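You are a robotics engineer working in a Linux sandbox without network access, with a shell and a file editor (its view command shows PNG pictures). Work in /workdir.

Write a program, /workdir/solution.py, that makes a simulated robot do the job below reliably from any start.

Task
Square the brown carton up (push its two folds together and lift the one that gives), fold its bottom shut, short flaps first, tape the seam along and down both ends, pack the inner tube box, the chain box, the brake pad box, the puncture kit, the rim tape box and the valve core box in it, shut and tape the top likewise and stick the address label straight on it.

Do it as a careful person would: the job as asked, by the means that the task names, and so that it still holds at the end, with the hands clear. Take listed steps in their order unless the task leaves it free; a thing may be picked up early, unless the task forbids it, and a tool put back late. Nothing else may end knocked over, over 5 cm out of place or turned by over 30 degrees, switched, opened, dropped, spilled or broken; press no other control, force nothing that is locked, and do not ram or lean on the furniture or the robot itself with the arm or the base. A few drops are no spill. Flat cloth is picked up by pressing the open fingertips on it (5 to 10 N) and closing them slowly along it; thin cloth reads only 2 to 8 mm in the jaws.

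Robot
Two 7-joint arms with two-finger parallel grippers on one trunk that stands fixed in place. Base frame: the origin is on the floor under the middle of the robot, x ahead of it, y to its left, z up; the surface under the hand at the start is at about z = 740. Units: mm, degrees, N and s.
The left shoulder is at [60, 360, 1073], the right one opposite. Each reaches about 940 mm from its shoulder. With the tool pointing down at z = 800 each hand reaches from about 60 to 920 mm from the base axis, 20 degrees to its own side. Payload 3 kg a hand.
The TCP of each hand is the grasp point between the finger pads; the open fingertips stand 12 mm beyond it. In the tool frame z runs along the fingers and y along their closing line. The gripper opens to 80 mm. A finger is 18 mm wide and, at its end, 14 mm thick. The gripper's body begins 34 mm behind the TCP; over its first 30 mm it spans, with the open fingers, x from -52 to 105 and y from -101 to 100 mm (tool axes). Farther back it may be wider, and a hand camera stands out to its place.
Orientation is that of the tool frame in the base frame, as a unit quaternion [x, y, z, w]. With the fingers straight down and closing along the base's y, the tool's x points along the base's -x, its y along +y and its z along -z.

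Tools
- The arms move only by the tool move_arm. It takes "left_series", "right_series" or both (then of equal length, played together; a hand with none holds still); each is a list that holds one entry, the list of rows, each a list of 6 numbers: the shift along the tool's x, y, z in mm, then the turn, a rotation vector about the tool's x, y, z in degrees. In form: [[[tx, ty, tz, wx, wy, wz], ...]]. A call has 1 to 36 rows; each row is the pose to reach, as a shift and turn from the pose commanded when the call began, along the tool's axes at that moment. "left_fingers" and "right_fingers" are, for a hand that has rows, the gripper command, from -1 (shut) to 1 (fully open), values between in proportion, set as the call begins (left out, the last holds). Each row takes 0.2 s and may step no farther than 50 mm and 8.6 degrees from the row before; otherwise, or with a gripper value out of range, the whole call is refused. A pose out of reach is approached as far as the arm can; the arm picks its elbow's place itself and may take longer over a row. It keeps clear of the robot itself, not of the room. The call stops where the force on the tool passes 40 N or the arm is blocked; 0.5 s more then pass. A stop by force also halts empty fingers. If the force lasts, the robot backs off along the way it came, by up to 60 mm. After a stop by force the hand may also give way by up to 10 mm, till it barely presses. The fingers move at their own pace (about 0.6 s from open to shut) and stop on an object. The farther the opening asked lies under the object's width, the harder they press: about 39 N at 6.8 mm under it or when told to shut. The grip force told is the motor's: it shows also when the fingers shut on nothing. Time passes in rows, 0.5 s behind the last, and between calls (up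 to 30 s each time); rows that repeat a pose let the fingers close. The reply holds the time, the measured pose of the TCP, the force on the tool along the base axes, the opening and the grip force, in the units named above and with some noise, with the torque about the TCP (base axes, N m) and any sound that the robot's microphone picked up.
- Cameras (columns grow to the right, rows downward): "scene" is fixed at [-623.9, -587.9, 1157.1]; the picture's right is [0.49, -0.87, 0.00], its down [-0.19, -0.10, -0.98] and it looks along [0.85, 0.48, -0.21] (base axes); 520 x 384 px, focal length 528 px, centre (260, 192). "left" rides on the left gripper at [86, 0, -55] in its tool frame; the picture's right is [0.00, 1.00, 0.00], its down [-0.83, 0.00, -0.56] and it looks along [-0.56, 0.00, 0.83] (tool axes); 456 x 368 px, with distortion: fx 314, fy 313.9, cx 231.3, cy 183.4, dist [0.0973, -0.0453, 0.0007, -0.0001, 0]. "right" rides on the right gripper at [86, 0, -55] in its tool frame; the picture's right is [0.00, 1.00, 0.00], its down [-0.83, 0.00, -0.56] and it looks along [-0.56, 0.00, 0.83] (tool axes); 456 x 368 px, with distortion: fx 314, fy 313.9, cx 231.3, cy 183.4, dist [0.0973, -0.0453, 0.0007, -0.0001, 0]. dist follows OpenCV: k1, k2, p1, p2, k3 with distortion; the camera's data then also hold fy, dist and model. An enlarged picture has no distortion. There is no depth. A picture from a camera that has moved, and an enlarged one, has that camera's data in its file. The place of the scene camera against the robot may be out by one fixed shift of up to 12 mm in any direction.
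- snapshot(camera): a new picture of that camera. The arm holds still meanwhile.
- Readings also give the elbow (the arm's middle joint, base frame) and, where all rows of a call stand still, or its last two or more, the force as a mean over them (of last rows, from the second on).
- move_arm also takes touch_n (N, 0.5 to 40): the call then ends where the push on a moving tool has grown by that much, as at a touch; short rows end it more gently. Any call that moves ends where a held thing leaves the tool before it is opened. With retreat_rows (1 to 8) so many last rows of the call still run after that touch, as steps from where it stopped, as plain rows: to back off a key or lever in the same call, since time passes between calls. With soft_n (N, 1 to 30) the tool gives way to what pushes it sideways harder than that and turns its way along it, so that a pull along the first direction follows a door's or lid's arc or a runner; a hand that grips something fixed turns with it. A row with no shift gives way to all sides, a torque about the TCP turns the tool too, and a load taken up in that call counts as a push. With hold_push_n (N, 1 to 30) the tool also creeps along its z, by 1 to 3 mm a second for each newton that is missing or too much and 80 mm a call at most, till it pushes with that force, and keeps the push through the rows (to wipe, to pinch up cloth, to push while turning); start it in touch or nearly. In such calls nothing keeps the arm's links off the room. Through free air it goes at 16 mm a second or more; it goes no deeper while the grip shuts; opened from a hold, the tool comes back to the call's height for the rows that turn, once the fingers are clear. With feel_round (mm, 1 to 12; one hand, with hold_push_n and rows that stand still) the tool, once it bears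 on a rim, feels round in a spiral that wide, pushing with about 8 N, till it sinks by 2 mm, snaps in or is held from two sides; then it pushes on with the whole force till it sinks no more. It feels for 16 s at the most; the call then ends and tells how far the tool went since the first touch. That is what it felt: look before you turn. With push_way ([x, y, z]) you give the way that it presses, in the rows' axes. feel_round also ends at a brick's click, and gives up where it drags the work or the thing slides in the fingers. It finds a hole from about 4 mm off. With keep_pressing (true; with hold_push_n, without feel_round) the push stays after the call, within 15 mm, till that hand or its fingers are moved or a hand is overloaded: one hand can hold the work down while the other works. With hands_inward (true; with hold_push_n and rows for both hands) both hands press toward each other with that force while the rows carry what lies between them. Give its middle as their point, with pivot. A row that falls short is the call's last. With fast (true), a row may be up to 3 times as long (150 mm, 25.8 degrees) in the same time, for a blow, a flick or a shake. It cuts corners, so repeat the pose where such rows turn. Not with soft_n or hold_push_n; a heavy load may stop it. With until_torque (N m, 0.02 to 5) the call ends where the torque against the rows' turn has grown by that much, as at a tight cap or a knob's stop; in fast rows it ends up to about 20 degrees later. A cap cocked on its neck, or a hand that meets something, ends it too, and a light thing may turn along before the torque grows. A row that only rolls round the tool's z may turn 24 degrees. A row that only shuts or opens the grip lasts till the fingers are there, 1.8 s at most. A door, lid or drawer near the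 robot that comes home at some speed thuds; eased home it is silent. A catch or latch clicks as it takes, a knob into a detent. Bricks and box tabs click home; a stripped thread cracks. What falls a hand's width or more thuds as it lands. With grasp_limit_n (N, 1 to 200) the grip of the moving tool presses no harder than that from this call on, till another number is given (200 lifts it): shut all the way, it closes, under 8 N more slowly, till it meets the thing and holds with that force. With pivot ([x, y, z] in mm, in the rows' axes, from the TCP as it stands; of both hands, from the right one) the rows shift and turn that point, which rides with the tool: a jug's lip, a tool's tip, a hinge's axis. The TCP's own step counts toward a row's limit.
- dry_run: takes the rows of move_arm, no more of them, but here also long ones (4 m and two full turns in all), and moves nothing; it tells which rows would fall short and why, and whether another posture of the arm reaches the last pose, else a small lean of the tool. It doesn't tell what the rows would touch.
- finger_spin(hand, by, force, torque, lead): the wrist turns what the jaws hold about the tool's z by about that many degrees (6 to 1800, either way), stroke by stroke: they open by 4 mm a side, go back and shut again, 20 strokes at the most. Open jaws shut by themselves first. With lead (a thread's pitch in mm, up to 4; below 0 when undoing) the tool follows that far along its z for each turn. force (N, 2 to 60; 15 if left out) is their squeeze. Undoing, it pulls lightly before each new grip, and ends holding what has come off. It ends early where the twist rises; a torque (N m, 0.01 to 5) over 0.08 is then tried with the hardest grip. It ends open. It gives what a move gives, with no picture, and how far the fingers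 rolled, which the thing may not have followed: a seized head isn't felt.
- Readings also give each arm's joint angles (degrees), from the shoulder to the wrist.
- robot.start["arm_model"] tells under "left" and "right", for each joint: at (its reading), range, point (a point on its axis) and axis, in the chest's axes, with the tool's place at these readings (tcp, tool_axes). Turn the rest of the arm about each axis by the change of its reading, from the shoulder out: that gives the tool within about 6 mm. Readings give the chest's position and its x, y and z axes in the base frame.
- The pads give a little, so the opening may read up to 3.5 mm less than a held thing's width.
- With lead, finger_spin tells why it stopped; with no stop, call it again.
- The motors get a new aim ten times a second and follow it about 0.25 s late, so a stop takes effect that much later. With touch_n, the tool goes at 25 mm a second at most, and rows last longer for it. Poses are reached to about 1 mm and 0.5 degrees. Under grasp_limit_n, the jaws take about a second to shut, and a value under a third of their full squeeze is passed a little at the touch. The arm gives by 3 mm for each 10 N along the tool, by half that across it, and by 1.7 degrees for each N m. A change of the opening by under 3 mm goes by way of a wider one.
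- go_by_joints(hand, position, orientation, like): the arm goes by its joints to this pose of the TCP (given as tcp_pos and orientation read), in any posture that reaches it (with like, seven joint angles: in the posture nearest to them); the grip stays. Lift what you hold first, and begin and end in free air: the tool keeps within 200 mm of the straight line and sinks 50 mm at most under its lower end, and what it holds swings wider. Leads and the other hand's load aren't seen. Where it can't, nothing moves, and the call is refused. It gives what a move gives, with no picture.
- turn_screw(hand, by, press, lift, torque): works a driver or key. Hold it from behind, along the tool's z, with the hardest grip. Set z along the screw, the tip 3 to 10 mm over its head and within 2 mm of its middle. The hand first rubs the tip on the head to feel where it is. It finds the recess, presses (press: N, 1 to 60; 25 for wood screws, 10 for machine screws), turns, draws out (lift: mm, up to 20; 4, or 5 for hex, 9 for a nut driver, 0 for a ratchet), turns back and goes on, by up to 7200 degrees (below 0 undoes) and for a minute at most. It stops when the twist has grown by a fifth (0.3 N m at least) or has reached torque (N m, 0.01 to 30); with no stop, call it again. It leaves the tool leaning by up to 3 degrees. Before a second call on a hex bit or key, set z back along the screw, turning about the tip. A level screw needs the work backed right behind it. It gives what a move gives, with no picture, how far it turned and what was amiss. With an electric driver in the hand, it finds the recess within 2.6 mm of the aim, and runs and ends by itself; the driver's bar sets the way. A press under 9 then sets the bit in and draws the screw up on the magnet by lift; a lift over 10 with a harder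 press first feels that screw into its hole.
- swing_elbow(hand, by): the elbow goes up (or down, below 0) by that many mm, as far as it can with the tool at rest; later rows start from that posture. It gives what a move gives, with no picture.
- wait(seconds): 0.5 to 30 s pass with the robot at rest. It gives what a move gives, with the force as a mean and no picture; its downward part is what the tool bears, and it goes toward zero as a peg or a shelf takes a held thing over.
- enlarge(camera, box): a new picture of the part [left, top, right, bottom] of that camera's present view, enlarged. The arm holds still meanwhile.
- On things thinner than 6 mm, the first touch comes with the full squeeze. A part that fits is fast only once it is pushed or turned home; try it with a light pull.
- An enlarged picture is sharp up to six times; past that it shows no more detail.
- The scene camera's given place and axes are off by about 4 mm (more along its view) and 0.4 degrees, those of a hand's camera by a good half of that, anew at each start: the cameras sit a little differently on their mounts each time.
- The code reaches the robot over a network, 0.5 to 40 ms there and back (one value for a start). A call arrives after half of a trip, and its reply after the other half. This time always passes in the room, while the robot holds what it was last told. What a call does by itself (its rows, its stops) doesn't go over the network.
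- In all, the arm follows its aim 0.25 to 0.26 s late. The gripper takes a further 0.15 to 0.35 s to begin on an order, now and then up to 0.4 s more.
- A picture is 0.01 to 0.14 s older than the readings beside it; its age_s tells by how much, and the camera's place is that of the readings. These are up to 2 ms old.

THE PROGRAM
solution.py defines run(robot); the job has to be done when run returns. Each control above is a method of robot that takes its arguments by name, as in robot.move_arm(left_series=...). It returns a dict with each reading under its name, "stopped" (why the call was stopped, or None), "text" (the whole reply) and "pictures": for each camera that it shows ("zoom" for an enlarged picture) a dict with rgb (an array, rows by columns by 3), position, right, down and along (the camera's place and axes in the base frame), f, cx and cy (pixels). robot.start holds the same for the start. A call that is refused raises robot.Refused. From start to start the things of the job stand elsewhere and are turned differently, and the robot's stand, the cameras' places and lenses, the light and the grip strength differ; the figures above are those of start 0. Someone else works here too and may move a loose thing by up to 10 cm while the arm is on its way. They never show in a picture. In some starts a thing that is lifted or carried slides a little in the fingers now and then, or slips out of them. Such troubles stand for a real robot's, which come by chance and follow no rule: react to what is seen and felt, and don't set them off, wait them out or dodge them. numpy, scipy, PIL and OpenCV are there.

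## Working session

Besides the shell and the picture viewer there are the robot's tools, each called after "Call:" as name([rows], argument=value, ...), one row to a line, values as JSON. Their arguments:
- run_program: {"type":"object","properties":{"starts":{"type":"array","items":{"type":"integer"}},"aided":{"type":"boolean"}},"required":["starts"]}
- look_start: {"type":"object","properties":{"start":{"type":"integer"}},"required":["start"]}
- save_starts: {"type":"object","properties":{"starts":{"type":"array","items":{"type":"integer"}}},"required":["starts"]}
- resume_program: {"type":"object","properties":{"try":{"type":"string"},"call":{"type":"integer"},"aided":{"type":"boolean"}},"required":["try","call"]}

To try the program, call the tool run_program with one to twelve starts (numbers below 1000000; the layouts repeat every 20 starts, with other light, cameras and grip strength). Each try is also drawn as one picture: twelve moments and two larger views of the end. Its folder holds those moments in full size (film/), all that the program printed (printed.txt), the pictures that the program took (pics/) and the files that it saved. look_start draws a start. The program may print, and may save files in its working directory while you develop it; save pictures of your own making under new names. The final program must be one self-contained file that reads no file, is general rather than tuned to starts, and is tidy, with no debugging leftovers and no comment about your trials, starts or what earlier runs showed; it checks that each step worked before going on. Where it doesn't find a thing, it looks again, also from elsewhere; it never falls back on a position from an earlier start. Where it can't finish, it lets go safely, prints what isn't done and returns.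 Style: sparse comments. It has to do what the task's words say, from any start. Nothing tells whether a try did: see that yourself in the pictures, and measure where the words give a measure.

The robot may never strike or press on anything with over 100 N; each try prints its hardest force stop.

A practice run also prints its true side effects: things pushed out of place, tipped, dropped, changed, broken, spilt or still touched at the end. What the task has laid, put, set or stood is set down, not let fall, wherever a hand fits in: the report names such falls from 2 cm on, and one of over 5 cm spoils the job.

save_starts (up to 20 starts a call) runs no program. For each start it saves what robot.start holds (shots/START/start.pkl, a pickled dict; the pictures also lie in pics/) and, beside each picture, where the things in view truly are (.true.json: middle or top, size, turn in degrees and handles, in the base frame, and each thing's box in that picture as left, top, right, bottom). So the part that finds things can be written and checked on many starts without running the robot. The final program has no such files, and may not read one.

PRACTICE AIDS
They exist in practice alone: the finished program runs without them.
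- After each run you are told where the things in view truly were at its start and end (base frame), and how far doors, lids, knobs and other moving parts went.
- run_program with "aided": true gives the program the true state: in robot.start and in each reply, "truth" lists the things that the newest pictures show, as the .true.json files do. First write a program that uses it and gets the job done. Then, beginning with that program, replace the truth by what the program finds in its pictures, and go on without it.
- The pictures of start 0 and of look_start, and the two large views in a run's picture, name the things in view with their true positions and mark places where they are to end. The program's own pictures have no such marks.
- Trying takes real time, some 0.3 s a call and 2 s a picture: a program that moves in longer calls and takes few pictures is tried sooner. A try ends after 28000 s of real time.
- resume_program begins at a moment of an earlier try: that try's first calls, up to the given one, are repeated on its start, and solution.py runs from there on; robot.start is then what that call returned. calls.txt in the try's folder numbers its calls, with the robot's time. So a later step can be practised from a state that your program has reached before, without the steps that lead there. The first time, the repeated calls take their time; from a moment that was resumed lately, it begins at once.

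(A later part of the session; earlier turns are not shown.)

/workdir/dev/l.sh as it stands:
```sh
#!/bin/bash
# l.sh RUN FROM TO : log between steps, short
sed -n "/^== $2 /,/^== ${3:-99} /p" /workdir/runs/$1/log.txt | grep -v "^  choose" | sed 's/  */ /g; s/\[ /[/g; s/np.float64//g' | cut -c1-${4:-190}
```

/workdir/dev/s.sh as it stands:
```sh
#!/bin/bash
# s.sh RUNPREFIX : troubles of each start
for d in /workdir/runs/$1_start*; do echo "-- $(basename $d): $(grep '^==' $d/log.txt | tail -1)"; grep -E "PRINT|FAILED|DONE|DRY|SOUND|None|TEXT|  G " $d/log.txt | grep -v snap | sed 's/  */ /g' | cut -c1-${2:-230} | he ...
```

```bash
cd /workdir; dev/s.sh 067 220 14
```

```text
-- 067_start21: == 21 press the label down (call 471, 782s)
 G droop 0.7 90 grip 27.2 [50. -2.8 -8.3]
 334 TEXT left hand out of reach, approached as far as the arm can: row 22 (row 22: the arm would meet the other arm; short by 7.0 mm and 0.0 degrees)
PRINT fold the long top flaps: the left hand fell short of a pose
 337 TEXT left hand out of reach, approached as far as the arm can: row 4 (row 4: joint 5, 6, 7 at its end (1 is at the shoulder); short by 15.0 mm and 3.0 degrees)
PRINT fold the long top flaps: stopped in row 2 (left hand): the force on the tool passed its limit at 40 N (the readings are from after the stop); the commanded pose is now the measured one
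 G droop 1.0 90 grip 26.8 [51.1 -3.1 -9.2]
DONE 486 806.6
-- 067_start24: == 16 fold the short top flaps (call 392, 632s)
PRINT tape the bottom: stopped in row 9 (right hand): the held thing left the tool; the commanded pose is now the measured one
 G droop 0.9 90 grip 25.9 [48.9 0.2 -7.2]
PRINT open the top flaps: stopped in row 5 (left hand): the force on the tool passed its limit at 40 N (the readings are from after the stop); the commanded pose is now the measured one
PRINT pack the puncture kit: stopped in row 4 (left hand): the force on the tool passed its limit at 40 N (the readings are from after the stop); the commanded pose is now the measured one
PRINT pack the inner tube box: stopped in row 7 (left hand): the held thing left the tool; the commanded pose is now the measured one
 394 DRY left hand would fall short: row 1, 2 (row 1: the arm would meet the robot's body; short by 116.0 mm and 0.0 degrees; another posture of the arm reaches the last pose)
 397 TEXT left hand out of reach, approached as far as the arm can: row 4 (row 4: joint 2, 4 at its end (1 is at the shoulder); short by 35.0 mm and 0.0 degrees)
PRINT fold the short top flaps: the left hand fell short of a pose
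 405 DRY left hand would fall short: row 1 (row 1: joint 4 at its end (1 is at the shoulder); short by 54.0 mm and 0.0 degrees; another posture of the arm reaches the last pose)
 410 TEXT left hand out of reach, approached as far as the arm can: row 4 (row 4: joint 2, 4 at its end (1 is at the shoulder); short by 21.0 mm and 0.0 degrees)
PRINT fold the short top flaps: the left hand fell short of a pose
 418 DRY left hand would fall short: row 1 (row 1: joint 4 at its end (1 is at the shoulder); short by 53.0 mm and 0.0 degrees; another posture of the arm reaches the last pose)
 423 TEXT left hand out of reach, approached as far as the arm can: row 4 (row 4: joint 4 at its end (1 is at the shoulder); short by 21.0 mm and 0.0 degrees)
PRINT fold the short top flaps: the left hand fell short of a pose
-- 067_start25: == 1 square the carton (call 10, 9s)
 25 TEXT left hand out of reach, approached as far as the arm can: row 6 (row 6: the arm is stretched; short by 7.0 mm and 0.0 degrees)
PRINT square the carton: the left hand fell short of a pose
 27 TEXT left hand out of reach, approached as far as the arm can: row 1 (row 1: the arm is stretched; short by 19.0 mm and 0.0 degrees)
 29 TEXT left hand out of reach, approached as far as the arm can: row 2 (row 2: the arm is stretched; short by 30.0 mm and 0.0 degrees)
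 34 find_tube None 0.2s
 37 find_flat None 0.3s
 40 find_flat None 0.2s
 43 find_flat None 0.2s
 53 find_flat None 0.8s
PRINT square the carton: the flat carton is not to be seen
 58 find_flat None 0.3s
 61 find_flat None 0.2s
 64 find_flat None 0.3s
 74 find_flat None 0.8s
-- 067_start26: == 21 press the label down (call 478, 774s)
 G droop 0.7 89 grip 34.9 [48.2 -1.4 -6.2]
 209 find_box puncture kit None 0.1s
 215 find_box puncture kit None 0.2s
 295 find_box chain box None 0.2s
 301 find_box chain box None 0.1s
PRINT pack the chain box: stopped in row 7 (left hand): the held thing left the tool; the commanded pose is now the measured one
 G droop 0.6 89 grip 34.7 [48.8 -1.7 -7.1]
DONE 493 799.0
-- 067_start28: == 6 tape the bottom (call 75, 132s)
 96 TEXT right hand out of reach, approached as far as the arm can: row 8 (row 8: the arm is stretched; short by 23.0 mm and 6.0 degrees)
PRINT tape the bottom: the right hand fell short of a pose
 97 TEXT right hand out of reach, approached as far as the arm can: row 2 (row 2: the arm is stretched; short by 10.0 mm and 0.0 degrees)
 132 TEXT right hand out of reach, approached as far as the arm can: row 7 (row 7: the arm is stretched; short by 18.0 mm and 5.0 degrees)
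PRINT tape the bottom: the right hand fell short of a pose
 133 TEXT right hand out of reach, approached as far as the arm can: row 2 (row 2: the arm is stretched; short by 10.0 mm and 0.0 degrees)
 167 TEXT right hand out of reach, approached as far as the arm can: row 8 (row 8: the arm is stretched; short by 23.0 mm and 6.0 degrees)
PRINT tape the bottom: the right hand fell short of a pose
 168 TEXT right hand out of reach, approached as far as the arm can: row 2 (row 2: the arm is stretched; short by 10.0 mm and 0.0 degrees)
 G droop 3.2 92 grip 20.1 [ 52.3 -2. -10.7]
PRINT tape the bottom: the roller is caught
 246 find_carton None C[270.0, 225.0, 786.0] y-179.0 t89 fbf=52.2 lbf=87.7 ltf=0 lw=89.2 1.8s
 249 find_carton None C[270.0, 225.0, 786.0] y-179.0 t89 lbf=87.7 ltf=0 lw=89.2 1.8s
 252 find_carton None C[270.0, 225.0, 786.0] y-179.0 t89 fbf=52.2 lbf=87.7 ltf=0 lw=89.2 2.1s
-- 067_start32: == 1 square the carton (call 10, 11s)
PRINT square the carton: stopped in row 4 (right hand): the force on the tool passed its limit at 40 N (the readings are from after the stop); the commanded pose is now the measured one
 38 TEXT left hand out of reach, approached as far as the arm can: row 2 (row 2: joint 6 at its end (1 is at the shoulder); short by 6.0 mm and 2.0 degrees)
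PRINT square the carton: the left hand fell short of a pose
 44 find_tube None 0.2s
 47 find_tube None 0.2s
 53 find_tube None 0.2s
 56 find_flat None 0.4s
 60 find_flat None 0.3s
 63 find_flat None 0.4s
 73 find_flat None 0.8s
PRINT square the carton: the flat carton is not to be seen
 78 find_flat None 0.4s
 81 find_flat None 0.4s
 84 find_flat None 0.3s
-- 067_start33: == 21 press the label down (call 560, 928s)
 94 TEXT right hand out of reach, approached as far as the arm can: row 11 (row 11: the arm is stretched; short by 19.0 mm and 4.0 degrees)
PRINT tape the bottom: the right hand fell short of a pose
 95 TEXT right hand out of reach, approached as far as the arm can: row 3 (row 3: the arm is stretched; short by 22.0 mm and 0.0 degrees)
 G droop 1.7 90 grip 36.0 [47. -1.5 -4.1]
 253 find_box puncture kit None 0.1s
 259 find_box puncture kit None 0.2s
PRINT pack the rim tape box: stopped in row 7 (left hand): the held thing left the tool; the commanded pose is now the measured one
 358 find_box chain box None 0.1s
 364 find_box chain box None 0.1s
PRINT fold the long top flaps: stopped in row 2 (left hand): the force on the tool passed its limit at 40 N (the readings are from after the stop); the commanded pose is now the measured one
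PRINT tape the top: stopped in row 10 (right hand): the held thing left the tool; the commanded pose is now the measured one
 G droop 0.7 90 grip 36.4 [48.3 -1.7 -5.7]
 561 TEXT right hand out of reach, approached as far as the arm can: row 3 (row 3: joint 5, 6 at its end (1 is at the shoulder); short by 45.0 mm and 1.0 degrees)
PRINT press the label down: stopped in row 8 (left hand): the force on the tool passed its limit at 40 N (the readings are from after the stop); the commanded pose is now the measured one
-- 067_start34: == 1 square the carton (call 10, 9s)
 24 TEXT left hand out of reach, approached as far as the arm can: row 5 (row 5: joint 6 at its end (1 is at the shoulder); short by 5.0 mm and 2.0 degrees)
PRINT square the carton: the left hand fell short of a pose
PRINT square the carton: stopped in row 6 (right hand): the force on the tool passed its limit at 40 N (the readings are from after the stop); the commanded pose is now the measured one
 32 find_tube None 0.2s
 35 find_tube None 0.2s
 38 find_tube None 0.2s
 41 find_tube None 0.2s
 44 find_flat None 0.4s
 47 find_flat None 0.3s
 50 find_flat None 0.3s
 60 find_flat None 0.6s
PRINT square the carton: the flat carton is not to be seen
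 65 find_flat None 0.4s
 68 find_flat None 0.3s
```

```bash
cd /workdir; for s in 25 32 34; do echo "#### $s"; sed -n '/^== 1 /,/find_flat None/p' runs/067_start$s/log.txt | grep -v "choose (np.float64([0-9.]*), -[1-4]5)" | sed 's/  */ /g; s/\[ /[/g; s/np.float64//g; s/F\[[^]]*\]//g' | cut -c1-190 ; done
```

```text
#### 25
== 1 square the carton (call 10, 9s)
 11 move 19s l [541 217 1036]  g80 [7, -6, 9, 131, 3, 55, -76] r [543 -114 1037]  g80 [28, 1, -2, 123, 2, 55, -65] 
 13 find_flat [619.3 48.2 -94.6] 0.4s
 choose ((28.307227177802986), (42, 0))
 choose ((2.0), 150)
 14 move 26s l [721 12 881]  g40 [15, 50, 18, 73, -16, 60, -144] r [407 14 890]  g80 [39, 10, 8, 138, -17, 29, -194] 
 15 move 27s l [725 0 880]  g40 r [406 23 890]  g80 
 17 move 28s l [723 0 815]  g40 r [407 23 829]  g80 
 hover [-0.3 2.2 0.3] share 0.68
 20 move 30s l [745 -2 764]  g40 r [389 24 776]  g80 
 21 move 31s l [744 -1 754]  g40 r [388 24 768]  g80 
 22 move 34s l [735 1 756]  g40 r [396 24 766]  g80 
 23 move 42s l [608 9 870]  g40 [10, 40, 25, 93, -12, 61, -146] r [355 28 910]  g80 [58, 4, 1, 143, -74, 38, -142] 
 24 move 45s l [554 12 892]  g40 [10, 53, 29, 72, -1, 99, -148] r [394 24 933]  g80 [58, 4, 0, 141, -84, 44, -137] 
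 25 move 46s l [574 15 866]  g40 [19, 79, 27, 27, 0, 127, -148] r [427 24 927]  g80 [52, 7, -2, 138, -74, 32, -152] 
 25 TEXT left hand out of reach, approached as far as the arm can: row 6 (row 6: the arm is stretched; short by 7.0 mm and 0.0 degrees)
PRINT square the carton: the left hand fell short of a pose
 26 move 48s r [418 23 971]  g80 
 27 move 48s l [571 12 864]  g40 
 27 TEXT left hand out of reach, approached as far as the arm can: row 1 (row 1: the arm is stretched; short by 19.0 mm and 0.0 degrees)
 28 move 50s l [576 17 923]  g80 [18, 76, 29, 26, 1, 131, -144] r [411 29 991]  g80 [54, -2, 0, 140, -70, 39, -155] stopped in row 3 (right hand): the force on the tool passed its limit at 4
 29 move 50s l [578 20 945]  g80 [18, 74, 30, 25, 0, 133, -142] r [408 31 996]  g80 [54, -3, 1, 140, -71, 40, -154] 
 29 TEXT left hand out of reach, approached as far as the arm can: row 2 (row 2: the arm is stretched; short by 30.0 mm and 0.0 degrees)
 30 go_b 54s l [470 226 1174]  g80 [17, -24, 0, 128, 2, 75, -73] 
 31 go_b 57s r [470 -105 1174]  g80 [30, -15, 1, 120, 2, 74, -59] 
 32 move 58s l [470 227 1114]  g80 r [469 -105 1114]  g80 
 34 find_tube None 0.2s
 35 move 61s l [544 219 1036]  g80 r [543 -109 1034]  g80 
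 37 find_flat None 0.3s
 38 move 63s l [627 230 1075]  g80 r [462 -123 1076]  g80 
 40 find_flat None 0.2s
 41 move 66s l [476 237 1075]  g80 r [614 -128 1077]  g80 
 43 find_flat None 0.2s
 44 move 71s l [385 329 1139]  g80 [-1, -29, 5, 134, 3, 94, 2] r [382 -300 1139]  g80 [14, -28, -4, 134, 1, 94, 10] 
 47 move 73s l [547 331 1121]  g80 r [547 -302 1122]  g80 
 50 move 76s l [547 20 1123]  g80 [15, 12, 20, 95, 1, 82, 35] 
 52 move 78s l [381 18 1138]  g80 
 53 find_flat None 0.8s
PRINT square the carton: the flat carton is not to be seen
 54 move 80s r [550 -300 1142]  g80 
 55 move 80s l [387 18 1157]  g80 
 56 move 83s l [547 221 1034]  g80 [10, -5, 5, 130, 3, 54, -76] r [544 -110 1035]  g80 [24, 1, 3, 122, 2, 56, -64] 
 58 find_flat None 0.3s
 59 move 86s l [625 230 1076]  g80 r [462 -122 1075]  g80 
 61 find_flat None 0.2s
 62 move 89s l [477 237 1075]  g80 r [610 -129 1076]  g80 
 64 find_flat None 0.3s
 65 move 94s l [383 329 1140]  g80 [-6, -29, 9, 135, 5, 94, 0] r [382 -301 1139]  g80 [10, -28, -1, 134, 2, 94, 9] 
 68 move 96s l [547 333 1122]  g80 r [547 -300 1121]  g80 
 71 move 99s l [548 18 1120]  g80 [11, 13, 25, 95, 0, 81, 36] 
 73 move 101s l [382 22 1138]  g80 
 74 find_flat None 0.8s
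PRINT square the carton: the flat carton is not to be seen
 75 move 103s r [551 -301 1141]  g80 
 76 move 104s l [389 23 1157]  g80 
 77 move 107s l [543 220 1038]  g80 [7, -6, 9, 130, 3, 55, -77] r [544 -110 1036]  g80 [20, 1, 7, 123, 2, 55, -64] 
 79 find_flat None 0.3s
 80 move 109s l [625 230 1074]  g80 r [464 -120 1077]  g80 
 82 find_flat None 0.2s
 83 move 112s l [479 238 1078]  g80 r [612 -128 1074]  g80 
 85 find_flat None 0.3s
 86 move 116s l [383 329 1138]  g80 [-11, -29, 13, 134, 6, 95, -2] r [381 -300 1140]  g80 [7, -29, 2, 135, 4, 94, 8] 
 89 move 118s l [549 330 1121]  g80 r [548 -300 1120]  g80 
 92 move 121s l [548 18 1122]  g80 [7, 13, 30, 94, -1, 82, 37] 
 94 move 123s l [381 23 1138]  g80 
 95 find_flat None 0.9s
PRINT square the carton: the flat carton is not to be seen
 96 move 125s r [551 -298 1139]  g80 
 97 move 125s l [388 22 1156]  g80 
 98 move 128s l [545 220 1035]  g80 [3, -5, 12, 130, 4, 55, -77] r [543 -111 1038]  g80 [17, 1, 10, 123, 2, 56, -64] 
 100 find_flat None 0.4s
 101 move 131s l [627 230 1075]  g80 r [462 -122 1074]  g80 
 103 find_flat None 0.3s
 104 move 133s l [477 238 1078]  g80 r [611 -129 1075]  g80 
 106 find_flat None 0.3s
 107 move 138s l [384 329 1138]  g80 [-18, -30, 19, 134, 8, 95, -4] r [384 -300 1140]  g80 [2, -28, 5, 134, 4, 94, 6] 
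 110 move 140s l [546 330 1122]  g80 r [547 -300 1121]  g80 
 113 move 143s l [548 21 1122]  g80 [1, 14, 36, 95, -3, 82, 37] 
 115 move 145s l [381 17 1137]  g80 
 116 find_flat None 0.9s
PRINT square the carton: the flat carton is not to be seen
 117 move 147s r [550 -298 1141]  g80 
 118 move 147s l [388 19 1156]  g80 
FAILED Failed('the flat carton is not to be seen') [('attempt', 1650), ('attempt', 1644), ('square', 1263), ('seek', 1052)]
 left [388. 18.7 1156.4] aim [387.6 17.2 1156.1] [1. -8. 37. 112. 17. 91. 35.]
 right [549.8 -298.5 1140.9] aim [550.2 -299.1 1140.5] [1. -6. 5. 113. 2. 82. 6.]
end C[611.0, 37.0, 742.0] y168.0 t0 bbf=0 btf=0 bw=114.4 rbf=1.3 rtf=0.2 rw=65.6
#### 32
== 1 square the carton (call 10, 11s)
 11 move 22s l [411 124 1038]  g80 [20, -20, 13, 145, 7, 54, -62] r [409 -206 1036]  g80 [40, -29, -16, 152, -8, 55, -61] 
 13 find_flat [387.1 33.4 15.5] err [-1.9 -1.6] 1.5 0.3s
 choose ((61.38958775830726), (-42, -60))
 choose ((8.016316031214126), 150)
 14 move 28s l [316 126 883]  g40 [23, -12, 22, 165, 10, 27, -39] r [448 -197 887]  g80 [29, -1, -7, 153, 19, 29, 50] 
 16 move 29s l [314 125 817]  g40 r [449 -196 823]  g80 
 hover [4.3 0.1 0.2] share 0.85
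 19 move 32s l [311 145 764]  g40 r [453 -214 776]  g80 
 20 move 33s l [311 145 756]  g40 r [453 -215 774]  g80 
 21 move 34s l [312 140 755]  g40 [33, 18, 0, 162, -34, 0, -8] r [451 -212 763]  g80 [29, 22, -5, 147, 37, 15, 34] stopped in row 4 (right hand): the force on the tool passed its limit at 40
PRINT square the carton: stopped in row 4 (right hand): the force on the tool passed its limit at 40 N (the readings are from after the stop); the commanded pose is now the measured one
 22 move 36s r [451 -216 912]  g80 
 23 move 38s l [312 139 910]  g40 
 24 move 43s l [407 126 1036]  g80 [14, -22, 19, 146, 10, 54, -64] r [406 -204 1035]  g80 [48, -30, -24, 152, -12, 56, -57] 
 25 go_b 45s r [407 -204 1036]  g80 [24, -28, 0, 152, 2, 55, -68] 
 27 find_flat [387.7 33.7 15.3] err [-1.3 -1.3] 1.3 0.4s
 choose ((61.38958775830726), (-42, -60))
 choose ((8.016316031214126), 150)
 28 move 51s l [319 126 883]  g40 [17, -12, 29, 165, 14, 26, -43] r [449 -196 888]  g80 [12, -1, 10, 152, 19, 29, 50] 
 30 move 52s l [318 127 815]  g40 r [448 -197 824]  g80 
 hover [4.2 0.1 0.2] share 0.85
 33 move 54s l [314 145 763]  g40 r [454 -216 772]  g80 
 34 move 56s l [315 144 755]  g40 r [454 -216 766]  g80 
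 35 move 58s l [316 136 754]  g40 r [452 -208 765]  g80 
 36 move 66s l [349 12 870]  g40 [9, 6, 41, 154, 8, 11, -34] r [416 -230 910]  g80 [-1, -5, 7, 154, 54, 54, -51] 
 37 move 69s l [363 -40 892]  g40 [-22, 41, 73, 155, 23, -30, -66] r [407 -194 933]  g80 [0, -6, 7, 153, 61, 62, -53] 
 38 move 70s l [362 -34 885]  g40 [-19, 38, 64, 157, 2, -33, -49] r [405 -182 931]  g80 [2, -8, 10, 154, 62, 57, -50] 
 38 TEXT left hand out of reach, approached as far as the arm can: row 2 (row 2: joint 6 at its end (1 is at the shoulder); short by 6.0 mm and 2.0 degrees)
PRINT square the carton: the left hand fell short of a pose
 39 move 71s r [407 -192 969]  g80 
 40 move 72s l [359 -21 970]  g40 
 41 move 76s l [426 54 1115]  g80 [-91, 21, 135, 128, -15, 67, -38] r [426 -277 1116]  g80 [-1, -34, 11, 144, 8, 69, -84] 
 42 go_b 80s l [428 54 1114]  g80 [38, -14, 1, 128, 2, 65, -52] 
 44 find_tube None 0.2s
 45 move 82s l [509 64 1154]  g80 r [347 -288 1155]  g80 
 47 find_tube None 0.2s
 48 move 85s l [359 71 1154]  g80 r [494 -292 1153]  g80 
 50 find_tube [412.8 -112. 16.4 -10.2] err [2.8 -7. ] 0.4 C[410.0, -105.0, 742.0] y-74.0 t0 bbf=0 btf=0 bw=102.2 lbf=1.3 ltf=0 lw=77.8 rtf=-0 rw=77.8 0.2s
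 51 move 87s l [415 54 1115]  g80 r [411 -276 1114]  g80 
 53 find_tube None 0.2s
 54 move 89s l [407 126 1036]  g80 r [408 -205 1035]  g80 
 56 find_flat None 0.4s
 57 move 91s l [491 137 1076]  g80 r [326 -217 1076]  g80 
 58 go_b 92s r [325 -215 1076]  g80 [28, -48, 0, 160, 1, 67, -38] 
 60 find_flat None 0.3s
 61 move 95s l [339 145 1076]  g80 r [474 -224 1075]  g80 
 63 find_flat None 0.4s
 64 move 99s l [384 331 1140]  g80 [8, -28, -4, 134, 1, 95, 5] r [382 -296 1138]  g80 [13, -28, -3, 134, 2, 93, 11] 
 67 move 101s l [547 329 1121]  g80 r [547 -299 1121]  g80 
 70 move 104s l [547 20 1118]  g80 [23, 12, 12, 96, 2, 81, 34] 
 72 move 106s l [382 22 1140]  g80 
 73 find_flat None 0.8s
PRINT square the carton: the flat carton is not to be seen
 74 move 108s r [549 -299 1139]  g80 
 75 move 108s l [388 20 1159]  g80 
 76 move 112s l [408 126 1036]  g80 [30, -21, 4, 146, 4, 53, -59] r [407 -204 1038]  g80 [30, -28, -7, 152, -2, 55, -65] 
 78 find_flat None 0.4s
 79 move 114s l [490 138 1076]  g80 r [325 -215 1077]  g80 
 81 find_flat None 0.4s
 82 move 117s l [341 144 1075]  g80 r [475 -220 1074]  g80 
 84 find_flat None 0.3s
 85 move 121s l [383 332 1138]  g80 [4, -28, 0, 135, 2, 94, 4] r [380 -301 1140]  g80 [11, -29, -2, 134, 2, 94, 9] 
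 88 move 123s l [548 330 1121]  g80 r [546 -300 1121]  g80 
 91 move 126s l [550 18 1121]  g80 [19, 12, 16, 94, 2, 82, 35] 
 93 move 128s l [381 20 1139]  g80 
 94 find_flat None 0.8s
PRINT square the carton: the flat carton is not to be seen
 95 move 130s r [550 -300 1140]  g80 
 96 move 131s l [388 22 1158]  g80 
 97 move 134s l [407 124 1036]  g80 [26, -20, 7, 146, 5, 54, -60] r [411 -204 1035]  g80 [28, -27, -4, 152, 0, 54, -66] 
 99 find_flat None 0.4s
 100 move 136s l [489 138 1076]  g80 r [324 -214 1077]  g80 
 102 find_flat None 0.3s
 103 move 139s l [339 142 1076]  g80 r [474 -221 1075]  g80 
 105 find_flat None 0.2s
 106 move 143s l [383 332 1140]  g80 [-1, -29, 4, 134, 3, 94, 2] r [381 -301 1140]  g80 [9, -28, 0, 134, 3, 94, 8] 
 109 move 146s l [548 330 1121]  g80 r [549 -299 1120]  g80 
 112 move 149s l [549 18 1118]  g80 [16, 13, 20, 95, 1, 81, 35] 
 114 move 151s l [382 19 1140]  g80 
 115 find_flat None 0.9s
PRINT square the carton: the flat carton is not to be seen
 116 move 153s r [551 -300 1140]  g80 
 117 move 154s l [388 19 1158]  g80 
FAILED Failed('the flat carton is not to be seen') [('attempt', 1650), ('attempt', 1644), ('square', 1263), ('seek', 1052)]
 left [387.5 19.2 1158.1] aim [388.6 19.1 1158.4] [17. -7. 22. 111. 15. 91. 37.]
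 right [551.4 -299.8 1140.2] aim [552.1 -299.2 1140.3] [8. -6. -1. 113. 1. 82. 6.]
end C[410.0, -105.0, 742.0] y-74.0 t0 bbf=0 btf=0 bw=102.2 lbf=1.3 ltf=0 lw=77.8 rtf=-0 rw=77.8
#### 34
== 1 square the carton (call 10, 9s)
 11 move 19s l [439 73 1037]  g80 [25, -11, 11, 136, 4, 53, -57] r [438 -256 1035]  g80 [27, -26, -12, 150, -5, 54, -71] 
 13 find_flat [422.5 -17.2 12.8] err [-1.5 1.8] -0.2 0.3s
 choose ((10.841626229956246), (-18, 0))
 choose ((3.516041470400922), 110)
 14 move 24s l [381 83 882]  g40 [26, 0, 15, 152, 0, 28, -36] r [452 -227 889]  g80 [25, -3, -7, 154, 18, 30, -11] 
 16 move 25s l [378 81 815]  g40 r [451 -228 828]  g80 
 hover [0.9 1.9 -0.2] share 0.63
 19 move 28s l [375 101 763]  g40 r [455 -245 775]  g80 
 20 move 29s l [376 101 755]  g40 r [455 -244 766]  g80 
 21 move 31s l [378 94 755]  g40 r [454 -237 767]  g80 
 22 move 39s l [405 -22 881]  g40 [14, 12, 35, 145, 25, 8, -55] r [455 -244 920]  g80 [12, 0, -11, 146, 54, 59, -51] 
 23 move 41s l [412 -49 893]  g40 r [446 -204 932]  g80 
 24 move 43s l [408 -26 867]  g40 [-31, 62, 67, 152, 4, -32, -76] r [441 -172 927]  g80 [18, -3, -4, 149, 58, 50, -43] 
 24 TEXT left hand out of reach, approached as far as the arm can: row 5 (row 5: joint 6 at its end (1 is at the shoulder); short by 5.0 mm and 2.0 degrees)
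PRINT square the carton: the left hand fell short of a pose
 25 move 44s r [440 -179 968]  g80 
 26 move 46s l [400 -11 948]  g40 [-44, 48, 83, 158, 8, -24, -67] r [447 -186 979]  g80 [16, -9, -7, 148, 55, 59, -41] stopped in row 6 (right hand): the force on the tool passed its limit a
PRINT square the carton: stopped in row 6 (right hand): the force on the tool passed its limit at 40 N (the readings are from after the stop); the commanded pose is now the measured one
 27 move 46s r [450 -199 994]  g80 
 28 move 47s l [398 3 970]  g40 
 29 move 50s l [446 42 1114]  g80 [-95, 15, 137, 124, -10, 66, -43] r [446 -290 1115]  g80 [13, -30, -3, 141, 0, 68, -80] 
 30 go_b 55s l [447 40 1114]  g80 [37, -10, 2, 124, 2, 65, -52] 
 32 find_tube None 0.2s
 33 move 57s l [529 53 1155]  g80 r [365 -300 1154]  g80 
 35 find_tube None 0.2s
 36 move 59s l [379 57 1154]  g80 r [515 -306 1153]  g80 
 38 find_tube None 0.2s
 39 move 61s l [449 39 1114]  g80 r [446 -291 1116]  g80 
 41 find_tube None 0.2s
 42 move 63s l [437 77 1036]  g80 r [438 -255 1036]  g80 
 44 find_flat None 0.4s
 45 move 65s l [524 86 1078]  g80 r [359 -266 1074]  g80 
 47 find_flat None 0.3s
 48 move 67s l [372 90 1074]  g80 r [505 -272 1077]  g80 
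 50 find_flat None 0.3s
 51 move 72s l [381 331 1140]  g80 [11, -29, -6, 135, 0, 94, 6] r [382 -299 1140]  g80 [2, -28, 6, 134, 5, 94, 6] 
 54 move 74s l [550 329 1120]  g80 r [548 -301 1119]  g80 
 57 move 76s l [548 22 1122]  g80 [25, 11, 9, 95, 4, 81, 33] 
 59 move 78s l [380 18 1139]  g80 
 60 find_flat None 0.6s
PRINT square the carton: the flat carton is not to be seen
 61 move 80s r [550 -301 1139]  g80 
 62 move 80s l [387 19 1158]  g80 
 63 move 84s l [439 73 1036]  g80 [30, -10, 6, 136, 4, 53, -56] r [440 -256 1036]  g80 [14, -25, 1, 150, 2, 54, -77] 
 65 find_flat None 0.4s
 66 move 86s l [523 86 1074]  g80 r [357 -266 1077]  g80 
 68 find_flat None 0.3s
 69 move 89s l [371 93 1076]  g80 r [508 -272 1078]  g80 
 71 find_flat None 0.4s
 72 move 93s l [384 330 1138]  g80 [6, -28, -2, 134, 1, 94, 5] r [380 -300 1138]  g80 [-1, -29, 8, 135, 6, 94, 5] 
 75 move 95s l [548 330 1122]  g80 r [548 -299 1119]  g80 
 78 move 98s l [549 21 1119]  g80 [21, 12, 14, 95, 2, 81, 34] 
 80 move 100s l [380 18 1140]  g80 
 81 find_flat None 0.9s
PRINT square the carton: the flat carton is not to be seen
 82 move 102s r [551 -299 1138]  g80 
 83 move 102s l [386 19 1160]  g80 
 84 move 106s l [440 75 1034]  g80 [26, -10, 10, 136, 4, 53, -56] r [440 -258 1037]  g80 [12, -25, 3, 150, 3, 55, -78] 
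 86 find_flat None 0.2s
 87 move 107s l [522 88 1076]  g80 r [356 -264 1076]  g80 
 89 find_flat None 0.3s
 90 move 110s l [371 92 1077]  g80 r [507 -274 1076]  g80 
 92 find_flat None 0.2s
 93 move 114s l [383 328 1140]  g80 [1, -28, 3, 134, 2, 94, 3] r [381 -299 1138]  g80 [-3, -29, 10, 134, 6, 94, 5] 
 96 move 117s l [547 332 1121]  g80 r [548 -298 1121]  g80 
 99 move 120s l [547 19 1120]  g80 [17, 12, 18, 95, 2, 81, 34] 
 101 move 122s l [382 21 1140]  g80 
 102 find_flat None 0.8s
PRINT square the carton: the flat carton is not to be seen
 103 move 125s r [552 -298 1139]  g80 
 104 move 126s l [388 20 1157]  g80 
FAILED Failed('the flat carton is not to be seen') [('attempt', 1650), ('attempt', 1644), ('square', 1263), ('seek', 1052)]
 left [388. 20.3 1157.2] aim [388.4 20.7 1158.3] [18. -7. 21. 112. 15. 91. 37.]
 right [552.3 -297.8 1139.4] aim [551.3 -298.6 1140.2] [-4. -6. 10. 113. 2. 82. 5.]
end C[422.0, -98.0, 849.0] y-77.0 t74 bbf=-0 btf=0 bw=106.4 fbf=0 ftf=0.9 lbf=0 ltf=0 lw=73.6
```

```bash
cd /workdir; python3 - <<'E'
from PIL import Image
im=Image.new('RGB',(1280,1200))
for k,s in enumerate((25,32,34)):
    a=Image.open(f'runs/067_start{s}/film.png').crop((0,0,1280,400)); im.paste(a,(0,400*k))
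im.save('tmp/m.png')
E
```

```text
(no output)
```

View /workdir/tmp/m.png

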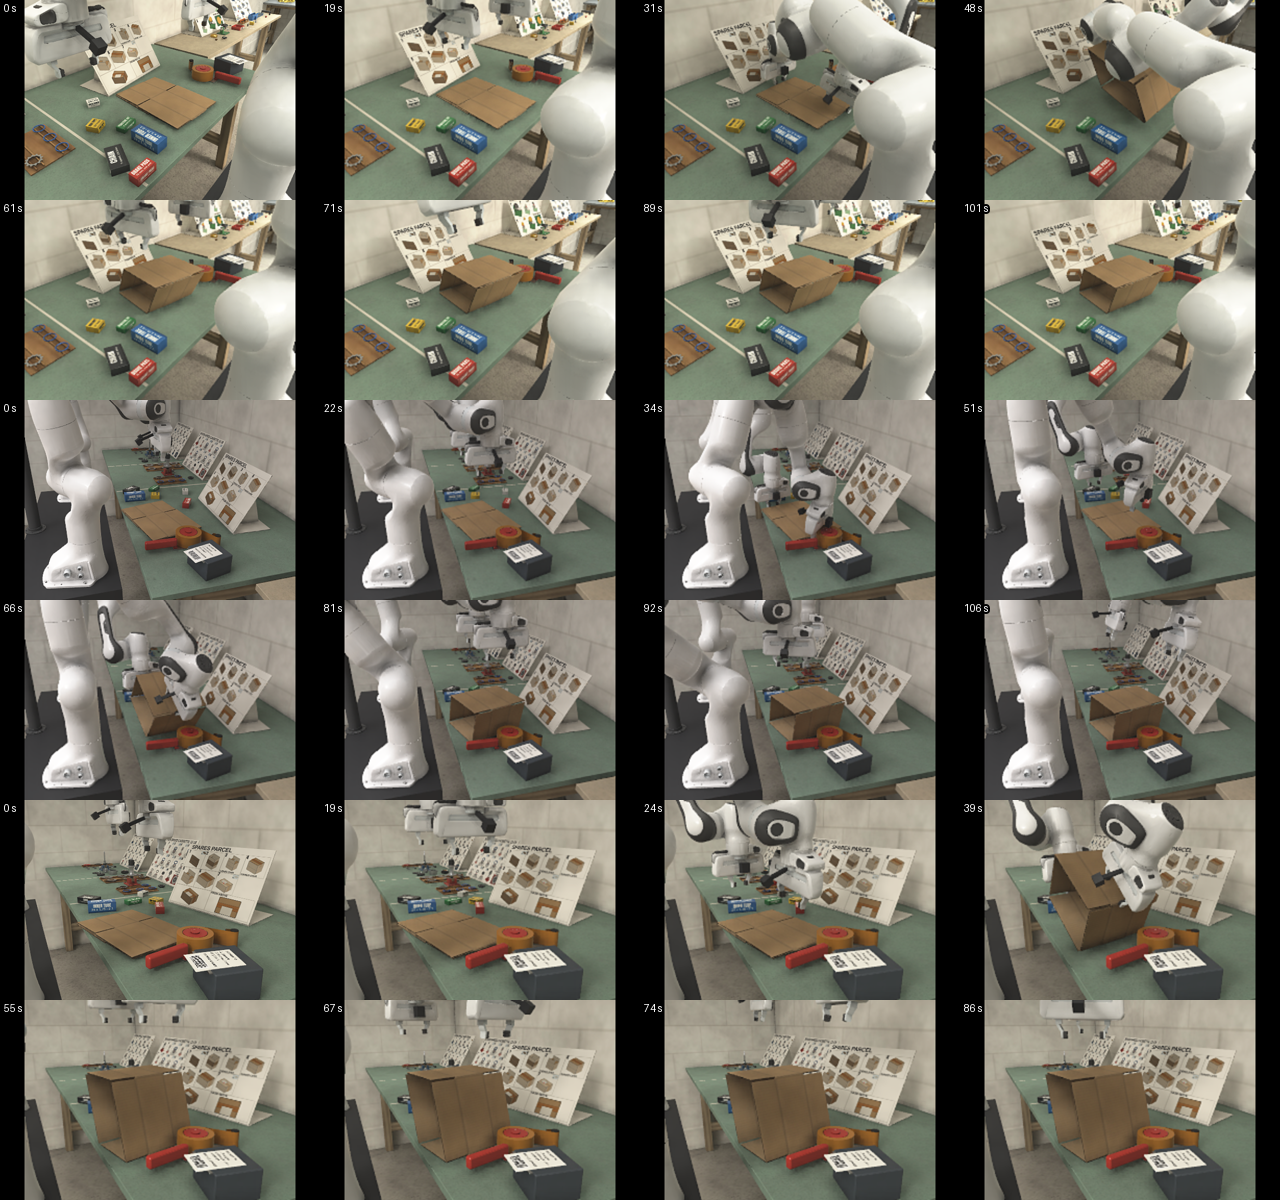

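```bash
cd /workdir; f(){ dev/l.sh $1 $2 $3 ${4:-200} | grep -v "^ R " | sed 's/F\[[^]]*\]//g; s/stopped in row/STOP/; s/the force on the tool passed its limit at/F/'; }; f 067_start24 7 10 170| head -60; echo; f 067_start21 18 19 170| head -24; echo;  f 067_start33 18 19 170 | head -14;  f 067_start33 21 22 170 | head -8
```

```text
== 7 turn it upright (call 191, 304s)
 plan [452. 120. 78.] cost 0.0 1.3s
 192 move 309s l [583 181 1034]  g80 [28, 10, -12, 110, 12, 72, -146] r [319 60 1034]  g80 [49, -12, 11, 142, -10, 38, 43] 
 194 move 310s l [583 180 909]  g80 r [321 61 907]  g80 
 195 move 312s l [566 173 909]  g80 r [338 68 908]  g80 
 196 move 313s l [566 174 910]  g80 r [339 70 908]  g80 
 197 move 316s l [480 241 916]  g80 [28, -3, -15, 148, 24, 37, -109] r [427 -3 914]  g80 [27, 5, 17, 142, 19, 22, -51] 
 198 move 317s l [480 241 916]  g80 r [426 -3 914]  g80 
 199 move 318s l [480 242 909]  g80 r [428 -3 909]  g80 
 200 move 320s l [483 262 909]  g80 r [422 -23 907]  g80 
 201 move 322s l [454 285 1143]  g80 r [453 -48 1145]  g80 
 203 find_carton [455.2 120.3 77.9 1.6 90.1 90. 86.9 86.8] err [-2.5 -0.3] -0.1 | C[380.0, 134.0, 866.0] y-102.0 t90 bbf=90 bw=90 fbf=90.3 lbf=90 lw=90 rbf=90 rw=90 0.9s
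 plan [404. 72. 90.] cost 3.7 2.7s
 204 move 330s l [487 265 1068]  g80 [30, -11, -36, 136, 46, 78, -127] r [422 -20 1068]  g80 [44, -18, -4, 148, 85, 28, -109] 
 206 move 331s l [483 266 851]  g80 r [422 -19 847]  g80 
 207 move 333s l [480 248 850]  g80 r [426 -3 848]  g80 
 208 move 334s l [481 248 850]  g80 r [426 -3 848]  g80 
 209 move 335s l [481 248 850]  g80 r [427 -3 848]  g80 
 210 move 343s l [428 215 930]  g80 [27, 19, -37, 146, 82, 104, -40] r [411 -36 929]  g80 [28, 13, -8, 151, 115, 85, -41] 
 211 move 346s l [404 202 936]  g80 [34, -8, -32, 159, 76, 63, 31] r [403 -54 937]  g80 [31, -1, -4, 152, 100, 54, 32] 
 212 move 348s l [402 200 831]  g80 r [402 -56 831]  g80 
 213 move 350s l [402 202 825]  g80 r [402 -55 826]  g80 
 214 move 351s l [402 226 824]  g80 r [401 -78 824]  g80 
 215 move 357s l [406 237 1084]  g80 [37, -35, -19, 149, -4, 64, -52] r [405 -93 1082]  g80 [31, -21, 4, 140, 10, 59, -46] 
 216 move 358s l [405 238 1107]  g80 r [405 -95 1106]  g80 
 218 find_carton [399.9 75.4 89.7 -0.2 -5.4 -7.6 0.6 0.4] err [-2.0 -0.7] -0.3 | C[476.0, 73.0, 792.0] y-90.0 t90 btf=1.1 ftf=0.6 ltf=0 lw=90 rtf=-0 rw=90 1.0s
== 8 open the top flaps (call 218, 358s)
 219 move 364s l [339 75 959]  g26 [9, -27, 46, 166, -8, 18, 60] r [460 76 961]  g26 [34, 26, 9, 98, 14, 76, -142] 
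 221 move 364s l [338 74 908]  g26 r [461 74 910]  g26 
 222 move 368s l [270 76 829]  g27 [-43, -11, 98, 167, -29, 3, 84] r [530 76 835]  g26 [36, 40, 6, 95, 8, 57, -144] 
 223 move 370s l [280 77 891]  g26 r [520 76 892]  g26 
 224 move 374s l [400 170 958]  g26 [67, -28, -48, 163, 10, 28, -78] r [399 -19 959]  g26 [36, -6, 8, 148, 49, 26, -88] 
 226 move 375s l [401 170 899]  g26 r [399 -20 899]  g26 
 227 move 377s l [401 194 899]  g26 [75, -19, -57, 164, 15, 20, -86] r [399 -45 900]  g26 [37, 1, 7, 150, 49, 21, -91] STOP 5 (lef
PRINT open the top flaps: STOP 5 (left hand): F 40 N (the readings are from after the stop); the commanded pose is now t
 228 move 378s r [400 -55 984]  g26 
 229 move 380s l [401 203 985]  g26 
 230 move 382s l [399 239 1107]  g80 r [398 -91 1106]  g80 
 231 go_b 384s l [401 240 1106]  g80 [19, -36, 0, 147, 2, 68, -72] 
 233 find_carton [402. 98.7 89.2 -0. -19.7 -14.9 -63.1 -55.4] err [-1.6 -1.7] -0.8 | C[477.0, 96.0, 792.0] y-90.0 t90 btf=-63.6 bw=90.1 ftf=-59.8 ltf=-7.1 lw=89.9 rtf=-5.
 234 move 391s l [341 100 960]  g26 [3, -35, 56, 169, 19, 17, 38] r [463 101 960]  g26 [28, 30, 18, 93, 10, 78, -138] 
 236 move 393s l [341 101 906]  g26 r [462 100 909]  g26 
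 237 move 396s l [271 101 831]  g26 [-31, -14, 94, 172, 9, 0, 54] r [531 100 833]  g26 [30, 43, 14, 91, 0, 58, -138] 
 238 move 398s l [280 101 891]  g26 r [521 100 891]  g26 
 239 move 402s l [404 196 959]  g26 [41, -23, -23, 162, 31, 34, -97] r [402 2 958]  g26 [30, -3, 16, 145, 49, 26, -86] 
 241 move 404s l [403 195 899]  g26 r [401 4 898]  g26 
 242 move 407s l [404 259 825]  g26 [46, 4, -26, 160, 56, 20, -124] r [401 -62 826]  g26 [28, 13, 16, 149, 42, 11, -87] 
 243 move 409s l [403 244 890]  g26 r [400 -45 892]  g26 
 244 move 412s l [403 263 1106]  g80 r [403 -66 1104]  g80 
 246 find_carton [403. 100.6 89.2 0. -69.4 -67.8 -65.3 -58.9] err [-1.4 -0.8] 0.2 | C[479.0, 98.0, 792.0] y-91.0 t90 btf=-66.2 ftf=-63.8 ltf=-65.1 lw=89.9 rtf=-64.2 rw=89
== 9 pack the puncture kit (call 246, 412s)
 247 move 416s r [429 -403 1081]  g80 [-6, -32, -1, 148, 0, 64, -6] 
 248 move 422s l [623 169 956]  g56 [-17, 22, 39, 112, -20, 56, -208] 
 250 move 423s l [623 169 847]  g56 
 251 find_box puncture kit [611.9 189.1 118.7 75. 40. 22. ] err [-0.1 0.1] -0.3 0.1s
 253 move 424s l [624 167 847]  g56 
 254 find_box puncture kit [611.6 188.8 118.6 75. 40. 22. ] err [-0.4 -0.2] -0.4 0.1s
 255 move 426s l [624 168 807]  g58 
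 256 move 429s l [622 168 762]  g58 
 257 move 431s l [622 168 762]  g39 

== 18 fold the long top flaps (call 327, 522s)
 328 move 526s l [453 141 960]  g80 r [564 -50 960]  g60 
 330 move 528s l [454 141 896]  g80 r [564 -49 855]  g60 
 331 move 529s l [454 141 852]  g80 
 332 move 535s r [498 66 860]  g60 [34, 28, 6, 115, 41, 40, -113] 
 333 move 538s l [393 249 858]  g60 [72, -7, -49, 163, 95, 11, -131] 
 334 move 544s l [456 135 880]  g60 [140, -33, -103, 138, 114, -19, -152] 
 334 TEXT left hand out of reach, approached as far as the arm can: row 22 (row 22: the arm would meet the other arm; short by 7.0 mm and 0.0 degrees)
PRINT fold the long top flaps: the left hand fell short of a pose
 335 move 546s r [501 60 984]  g60 
 336 move 548s l [451 143 985]  g60 
 337 move 550s l [426 217 994]  g80 r [529 -22 1005]  g80 
 337 TEXT left hand out of reach, approached as far as the arm can: row 4 (row 4: joint 5, 6, 7 at its end (1 is at the shoulder); short by 15.0 mm and 3.0 degrees)
 338 go_b 555s l [477 264 1166]  g80 [13, -24, -1, 130, 2, 74, -78] 
 339 go_b 556s r [477 -66 1167]  g80 [31, -10, 3, 116, 2, 73, -56] 
 340 move 558s l [478 263 1107]  g80 r [478 -66 1104]  g80 
 342 find_carton [482. 90. 30. 1.9 75.6 75. 9.6 40.9] err [-1.9 0.6] -0.0 | C[519.0, 22.0, 792.0] y-150.0 t90 btf=9.6 bw=89.5 ftf=40.1 ltf=85.3 lw=90.5 rtf=86.6 rw=90.5 2
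 343 move 562s l [425 188 959]  g60 r [540 -8 960]  g60 
 345 move 564s l [425 189 896]  g60 r [538 -8 896]  g60 
 346 move 569s l [463 123 861]  g60 [145, -23, -112, 153, 46, -9, -81] r [500 58 862]  g60 [32, 27, 7, 116, 39, 40, -113] 
 347 move 570s l [463 123 861]  g60 [145, -23, -112, 153, 46, -9, -81] r [500 58 862]  g60 [32, 27, 7, 116, 39, 40, -113] STOP 2 
PRINT fold the long top flaps: STOP 2 (left hand): F 40 N (the readings are from after the stop); the commanded pose is 
 348 move 572s r [505 50 986]  g60 
 349 move 574s l [458 133 984]  g60 

== 18 fold the long top flaps (call 400, 655s)
 401 move 658s l [455 168 959]  g80 r [546 -33 961]  g59 
 403 move 660s l [455 168 894]  g80 r [545 -31 858]  g59 
 404 move 661s l [455 168 851]  g80 
 405 move 667s r [492 89 859]  g60 [37, 28, 6, 115, 44, 36, -108] 
 406 move 669s l [410 276 863]  g60 
 407 move 675s l [461 158 861]  g60 [133, -22, -106, 155, 48, -3, -92] 
 408 move 676s l [461 157 861]  g60 [133, -22, -106, 155, 47, -3, -92] r [492 90 862]  g60 [37, 28, 6, 115, 43, 36, -107] STOP 2
PRINT fold the long top flaps: STOP 2 (left hand): F 40 N (the readings are from after the stop); the commanded pose is 
 409 move 678s r [495 80 984]  g60 
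 410 move 680s l [458 167 985]  g60 
 411 move 684s l [476 287 1105]  g80 r [476 -42 1106]  g80 
 412 go_b 685s l [476 288 1106]  g80 [10, -24, -1, 138, 2, 65, -81] 
 414 find_carton [477.3 119.4 25.6 1.6 66.6 74.1 33.9 40.2] err [-2.9 -2.2] 1.6 | C[507.0, 51.0, 792.0] y-156.0 t90 btf=36.9 bw=90.2 ftf=40.8 ltf=86.2 lw=89.8 rtf=85.9 rw
== 21 press the label down (call 560, 928s)
 561 move 929s l [489 207 984]  g80 [37, -15, -20, 154, 92, 26, -125] r [456 33 1032]  g80 [149, -55, -96, 105, 163, -33, -94] 
 561 TEXT right hand out of reach, approached as far as the arm can: row 3 (row 3: joint 5, 6 at its end (1 is at the shoulder); short by 45.0 mm and 1.0 degrees)
 562 go_b 932s l [450 315 1146]  g80 [6, -30, 0, 138, 2, 72, -85] 
 563 go_b 937s r [451 -16 1146]  g80 [44, -8, -2, 117, 1, 70, -49] 
 564 move 938s l [450 313 1087]  g80 r [449 -15 1086]  g80 
 566 find_label [474. 127.1 31.1] err [-1. 2.1] 0.1 0.3s
 567 move 942s l [505 147 957]  g9 [11, 0, 15, 137, 0, 43, -32] r [428 -402 1080]  g10 [6, -33, -11, 148, -6, 64, 0] 
```

```bash
cd /workdir; sed -n 228,232p runs/067_start24/calls.txt | cut -c1-300; grep -A1 "^    227 \|^    265 \|^    258 " runs/067_start24/log.txt | cut -c1-330; dev/l.sh 067_start24 9 10 170 | sed -n 11,22p; for s in $(seq 0 19); do ls -d runs/0[56]*_start*/ck01.pkl | awk -v s=$s -F'start|/ck' '{ if ($2%20==s) l=$0 } END {print s, l}'; done | tr '\n' ';'; cat dev/kin.py | head -40
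```

```text
228 378.2 s move_arm
229 379.7 s move_arm
230 382.1 s move_arm
231 383.6 s go_by_joints
232 383.6 s snapshot
    227 move 377s l [401 194 899] F[-1.6 -2.1  2.5] g26 [75, -19, -57, 164, 15, 20, -86] r [399 -45 900] F[0.1 1.5 1.7] g26 [37, 1, 7, 150, 49, 21, -91] stopped in row 5 (left hand): the force on the tool passed its limit at 40 N (the readings are from after the stop); the commanded pose is now the mea
PRINT open the top flaps: stopped in row 5 (left hand): the force on the tool passed its limit at 40 N (the readings are from after the stop); the commanded pose is now the measured one
--
    258 move 436s l [476  86 966] F[-1.   0.3 -0.1] g39 [-6, 0, 36, 135, 18, 46, -57] 
    259 move 439s l [412  53 975] F[ 0.1 -0.5 -0.7] g39  
--
    265 move 451s l [623 168 959] F[-0.5 -0.3 -0.3] g40  
    267 move 453s l [623 169 788] F[-0.7 -0.9 -0.4] g40  
 258 move 436s l [476 86 966] F[-1. 0.3 -0.1] g39 [-6, 0, 36, 135, 18, 46, -57] 
 259 move 439s l [412 53 975] F[0.1 -0.5 -0.7] g39 
 261 move 440s l [414 54 831] F[0.2 -1.6 3.6] g40 [1, 17, 36, 144, 25, 22, 10] r [430 -402 1081] F[0.3 0.9 0.6] g80 [-6, -32, -1, 148, 0, 64, -6] stopped in row 4 (left h
PRINT pack the puncture kit: stopped in row 4 (left hand): the force on the tool passed its limit at 40 N (the readings are from after the stop); the commanded pose is no
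 262 move 442s r [430 -402 1101] F[0.4 0.1 -0.2] g80 
 263 move 444s l [415 53 985] F[-1. 0.8 -0.4] g40 
 264 move 449s l [561 134 960] F[-0.1 0.1 0.3] g40 [-8, 11, 32, 123, -2, 50, -144] 
 265 move 451s l [623 168 959] F[-0.5 -0.3 -0.3] g40 
 267 move 453s l [623 169 788] F[-0.7 -0.9 -0.4] g40 
 268 move 455s l [623 169 765] F[0.1 0.2 0.2] g40 [-8, 43, 27, 111, -36, 38, -198] r [430 -402 1101] F[0.6 0.6 -0.6] g80 [-6, -33, -1, 146, 0, 67, -6] stopped in row 9 (l
 269 move 457s l [623 169 765] F[0. 0.2 -0.4] g58 
 270 move 458s l [623 169 873] F[0.2 0.2 0.1] g58 
0 runs/061_start0/ck01.pkl;1 runs/067_start21/ck01.pkl;2 runs/058_start2/ck01.pkl;3 runs/064_start3/ck01.pkl;4 runs/067_start24/ck01.pkl;5 runs/067_start25/ck01.pkl;6 runs/067_start26/ck01.pkl;7 runs/064_start7/ck01.pkl;8 runs/067_start28/ck01.pkl;9 runs/061_start9/ck01.pkl;10 runs/064_start10/ck01.pkl;11 runs/064_start11/ck01.pkl;12 runs/067_start32/ck01.pkl;13 runs/067_start33/ck01.pkl;14 runs/067_start34/ck01.pkl;15 ;16 ;17 ;18 ;19 ;def skew(a): return np.array([[0,-a[2],a[1]],[a[2],0,-a[0]],[-a[1],a[0],0]])
class Arm:
    def __init__(s,start,h):
        m=start['arm_model'][h]; c=A(*start['chest position'])
        s.at=A(*m['at']); s.lo,s.hi=np.array(m['range']).T
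        s.pt=np.array(m['point'])+c; s.ax=np.array([unit(a) for a in m['axis']])
        s.K=[skew(a) for a in s.ax]; s.K2=[k@k for k in s.K]
        s.tcp=A(*m['tcp'])+c; T=np.array(m['tool_axes']); s.R=frame(T[2],T[0])
    def fk(s,q):
        R=np.eye(3); t=np.zeros(3); P=[]; W=[]
        for i,a in enumerate(np.radians(q-s.at)):
            P.append(R@s.pt[i]+t); W.append(R@s.ax[i])
            R=R@(np.eye(3)+np.sin(a)*s.K[i]+(1-np.cos(a))*s.K2[i]); t=P[-1]-R@s.pt[i]
        return R@s.tcp+t,R@s.R,np.array(P),np.array(W)
    def ik(s,pose,q,n=60,pull=.15):
        q=np.array(q,float); mid=(s.lo+s.hi)/2; half=(s.hi-s.lo)/2
        for k in range(n):
            p,R,P,W=s.fk(q)
            e=np.r_[(pose[0]-p)/300,Rot.from_matrix(pose[1]@R.T).as_rotvec()]
            J=np.vstack([np.cross(W,p-P).T/300,W.T])
            Ji=J.T@np.linalg.inv(J@J.T+1e-3*np.eye(6))
            u=(q-mid)/half
            g=-pull*(u**5+A(0,0,.5,0,0,0,0)*u)*(k<n-8)
            d=Ji@e+g-Ji@(J@g)
            d*=min(1,.35/np.abs(d).max())
            q=np.clip(q+np.degrees(d),s.lo+1,s.hi-1)
            if np.abs(d).max()<2e-3 and np.abs(e).max()<3e-3: break
        return q,np.linalg.norm(e)*300
    def margin(s,q): return min((q-s.lo).min(),(s.hi-q).min())
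    def solve(s,pose):
        d=pose[0]-pose[1][:,2]*207-s.pt[0]; az=np.degrees(np.arctan2(d[1],d[0]))*s.ax[0][2]
        out=[]
        for q5 in (0,-90,90):
            for q7 in (-150,-45,60):
                q,e=s.ik(pose,A(az,0,0,110,q5,60,q7))
                if e<3 and not any(np.abs(q-o).max()<15 for o in out): out.append(q)
        return sorted(out,key=lambda q:-s.margin(q))
def go(b,h,pose,like=None):
    import pickle
    arm=Arm(b.r.start if 'arm_model' in b.r.start else pickle.load(open('/workdir/shots/2/start.pkl','rb')),h)
```

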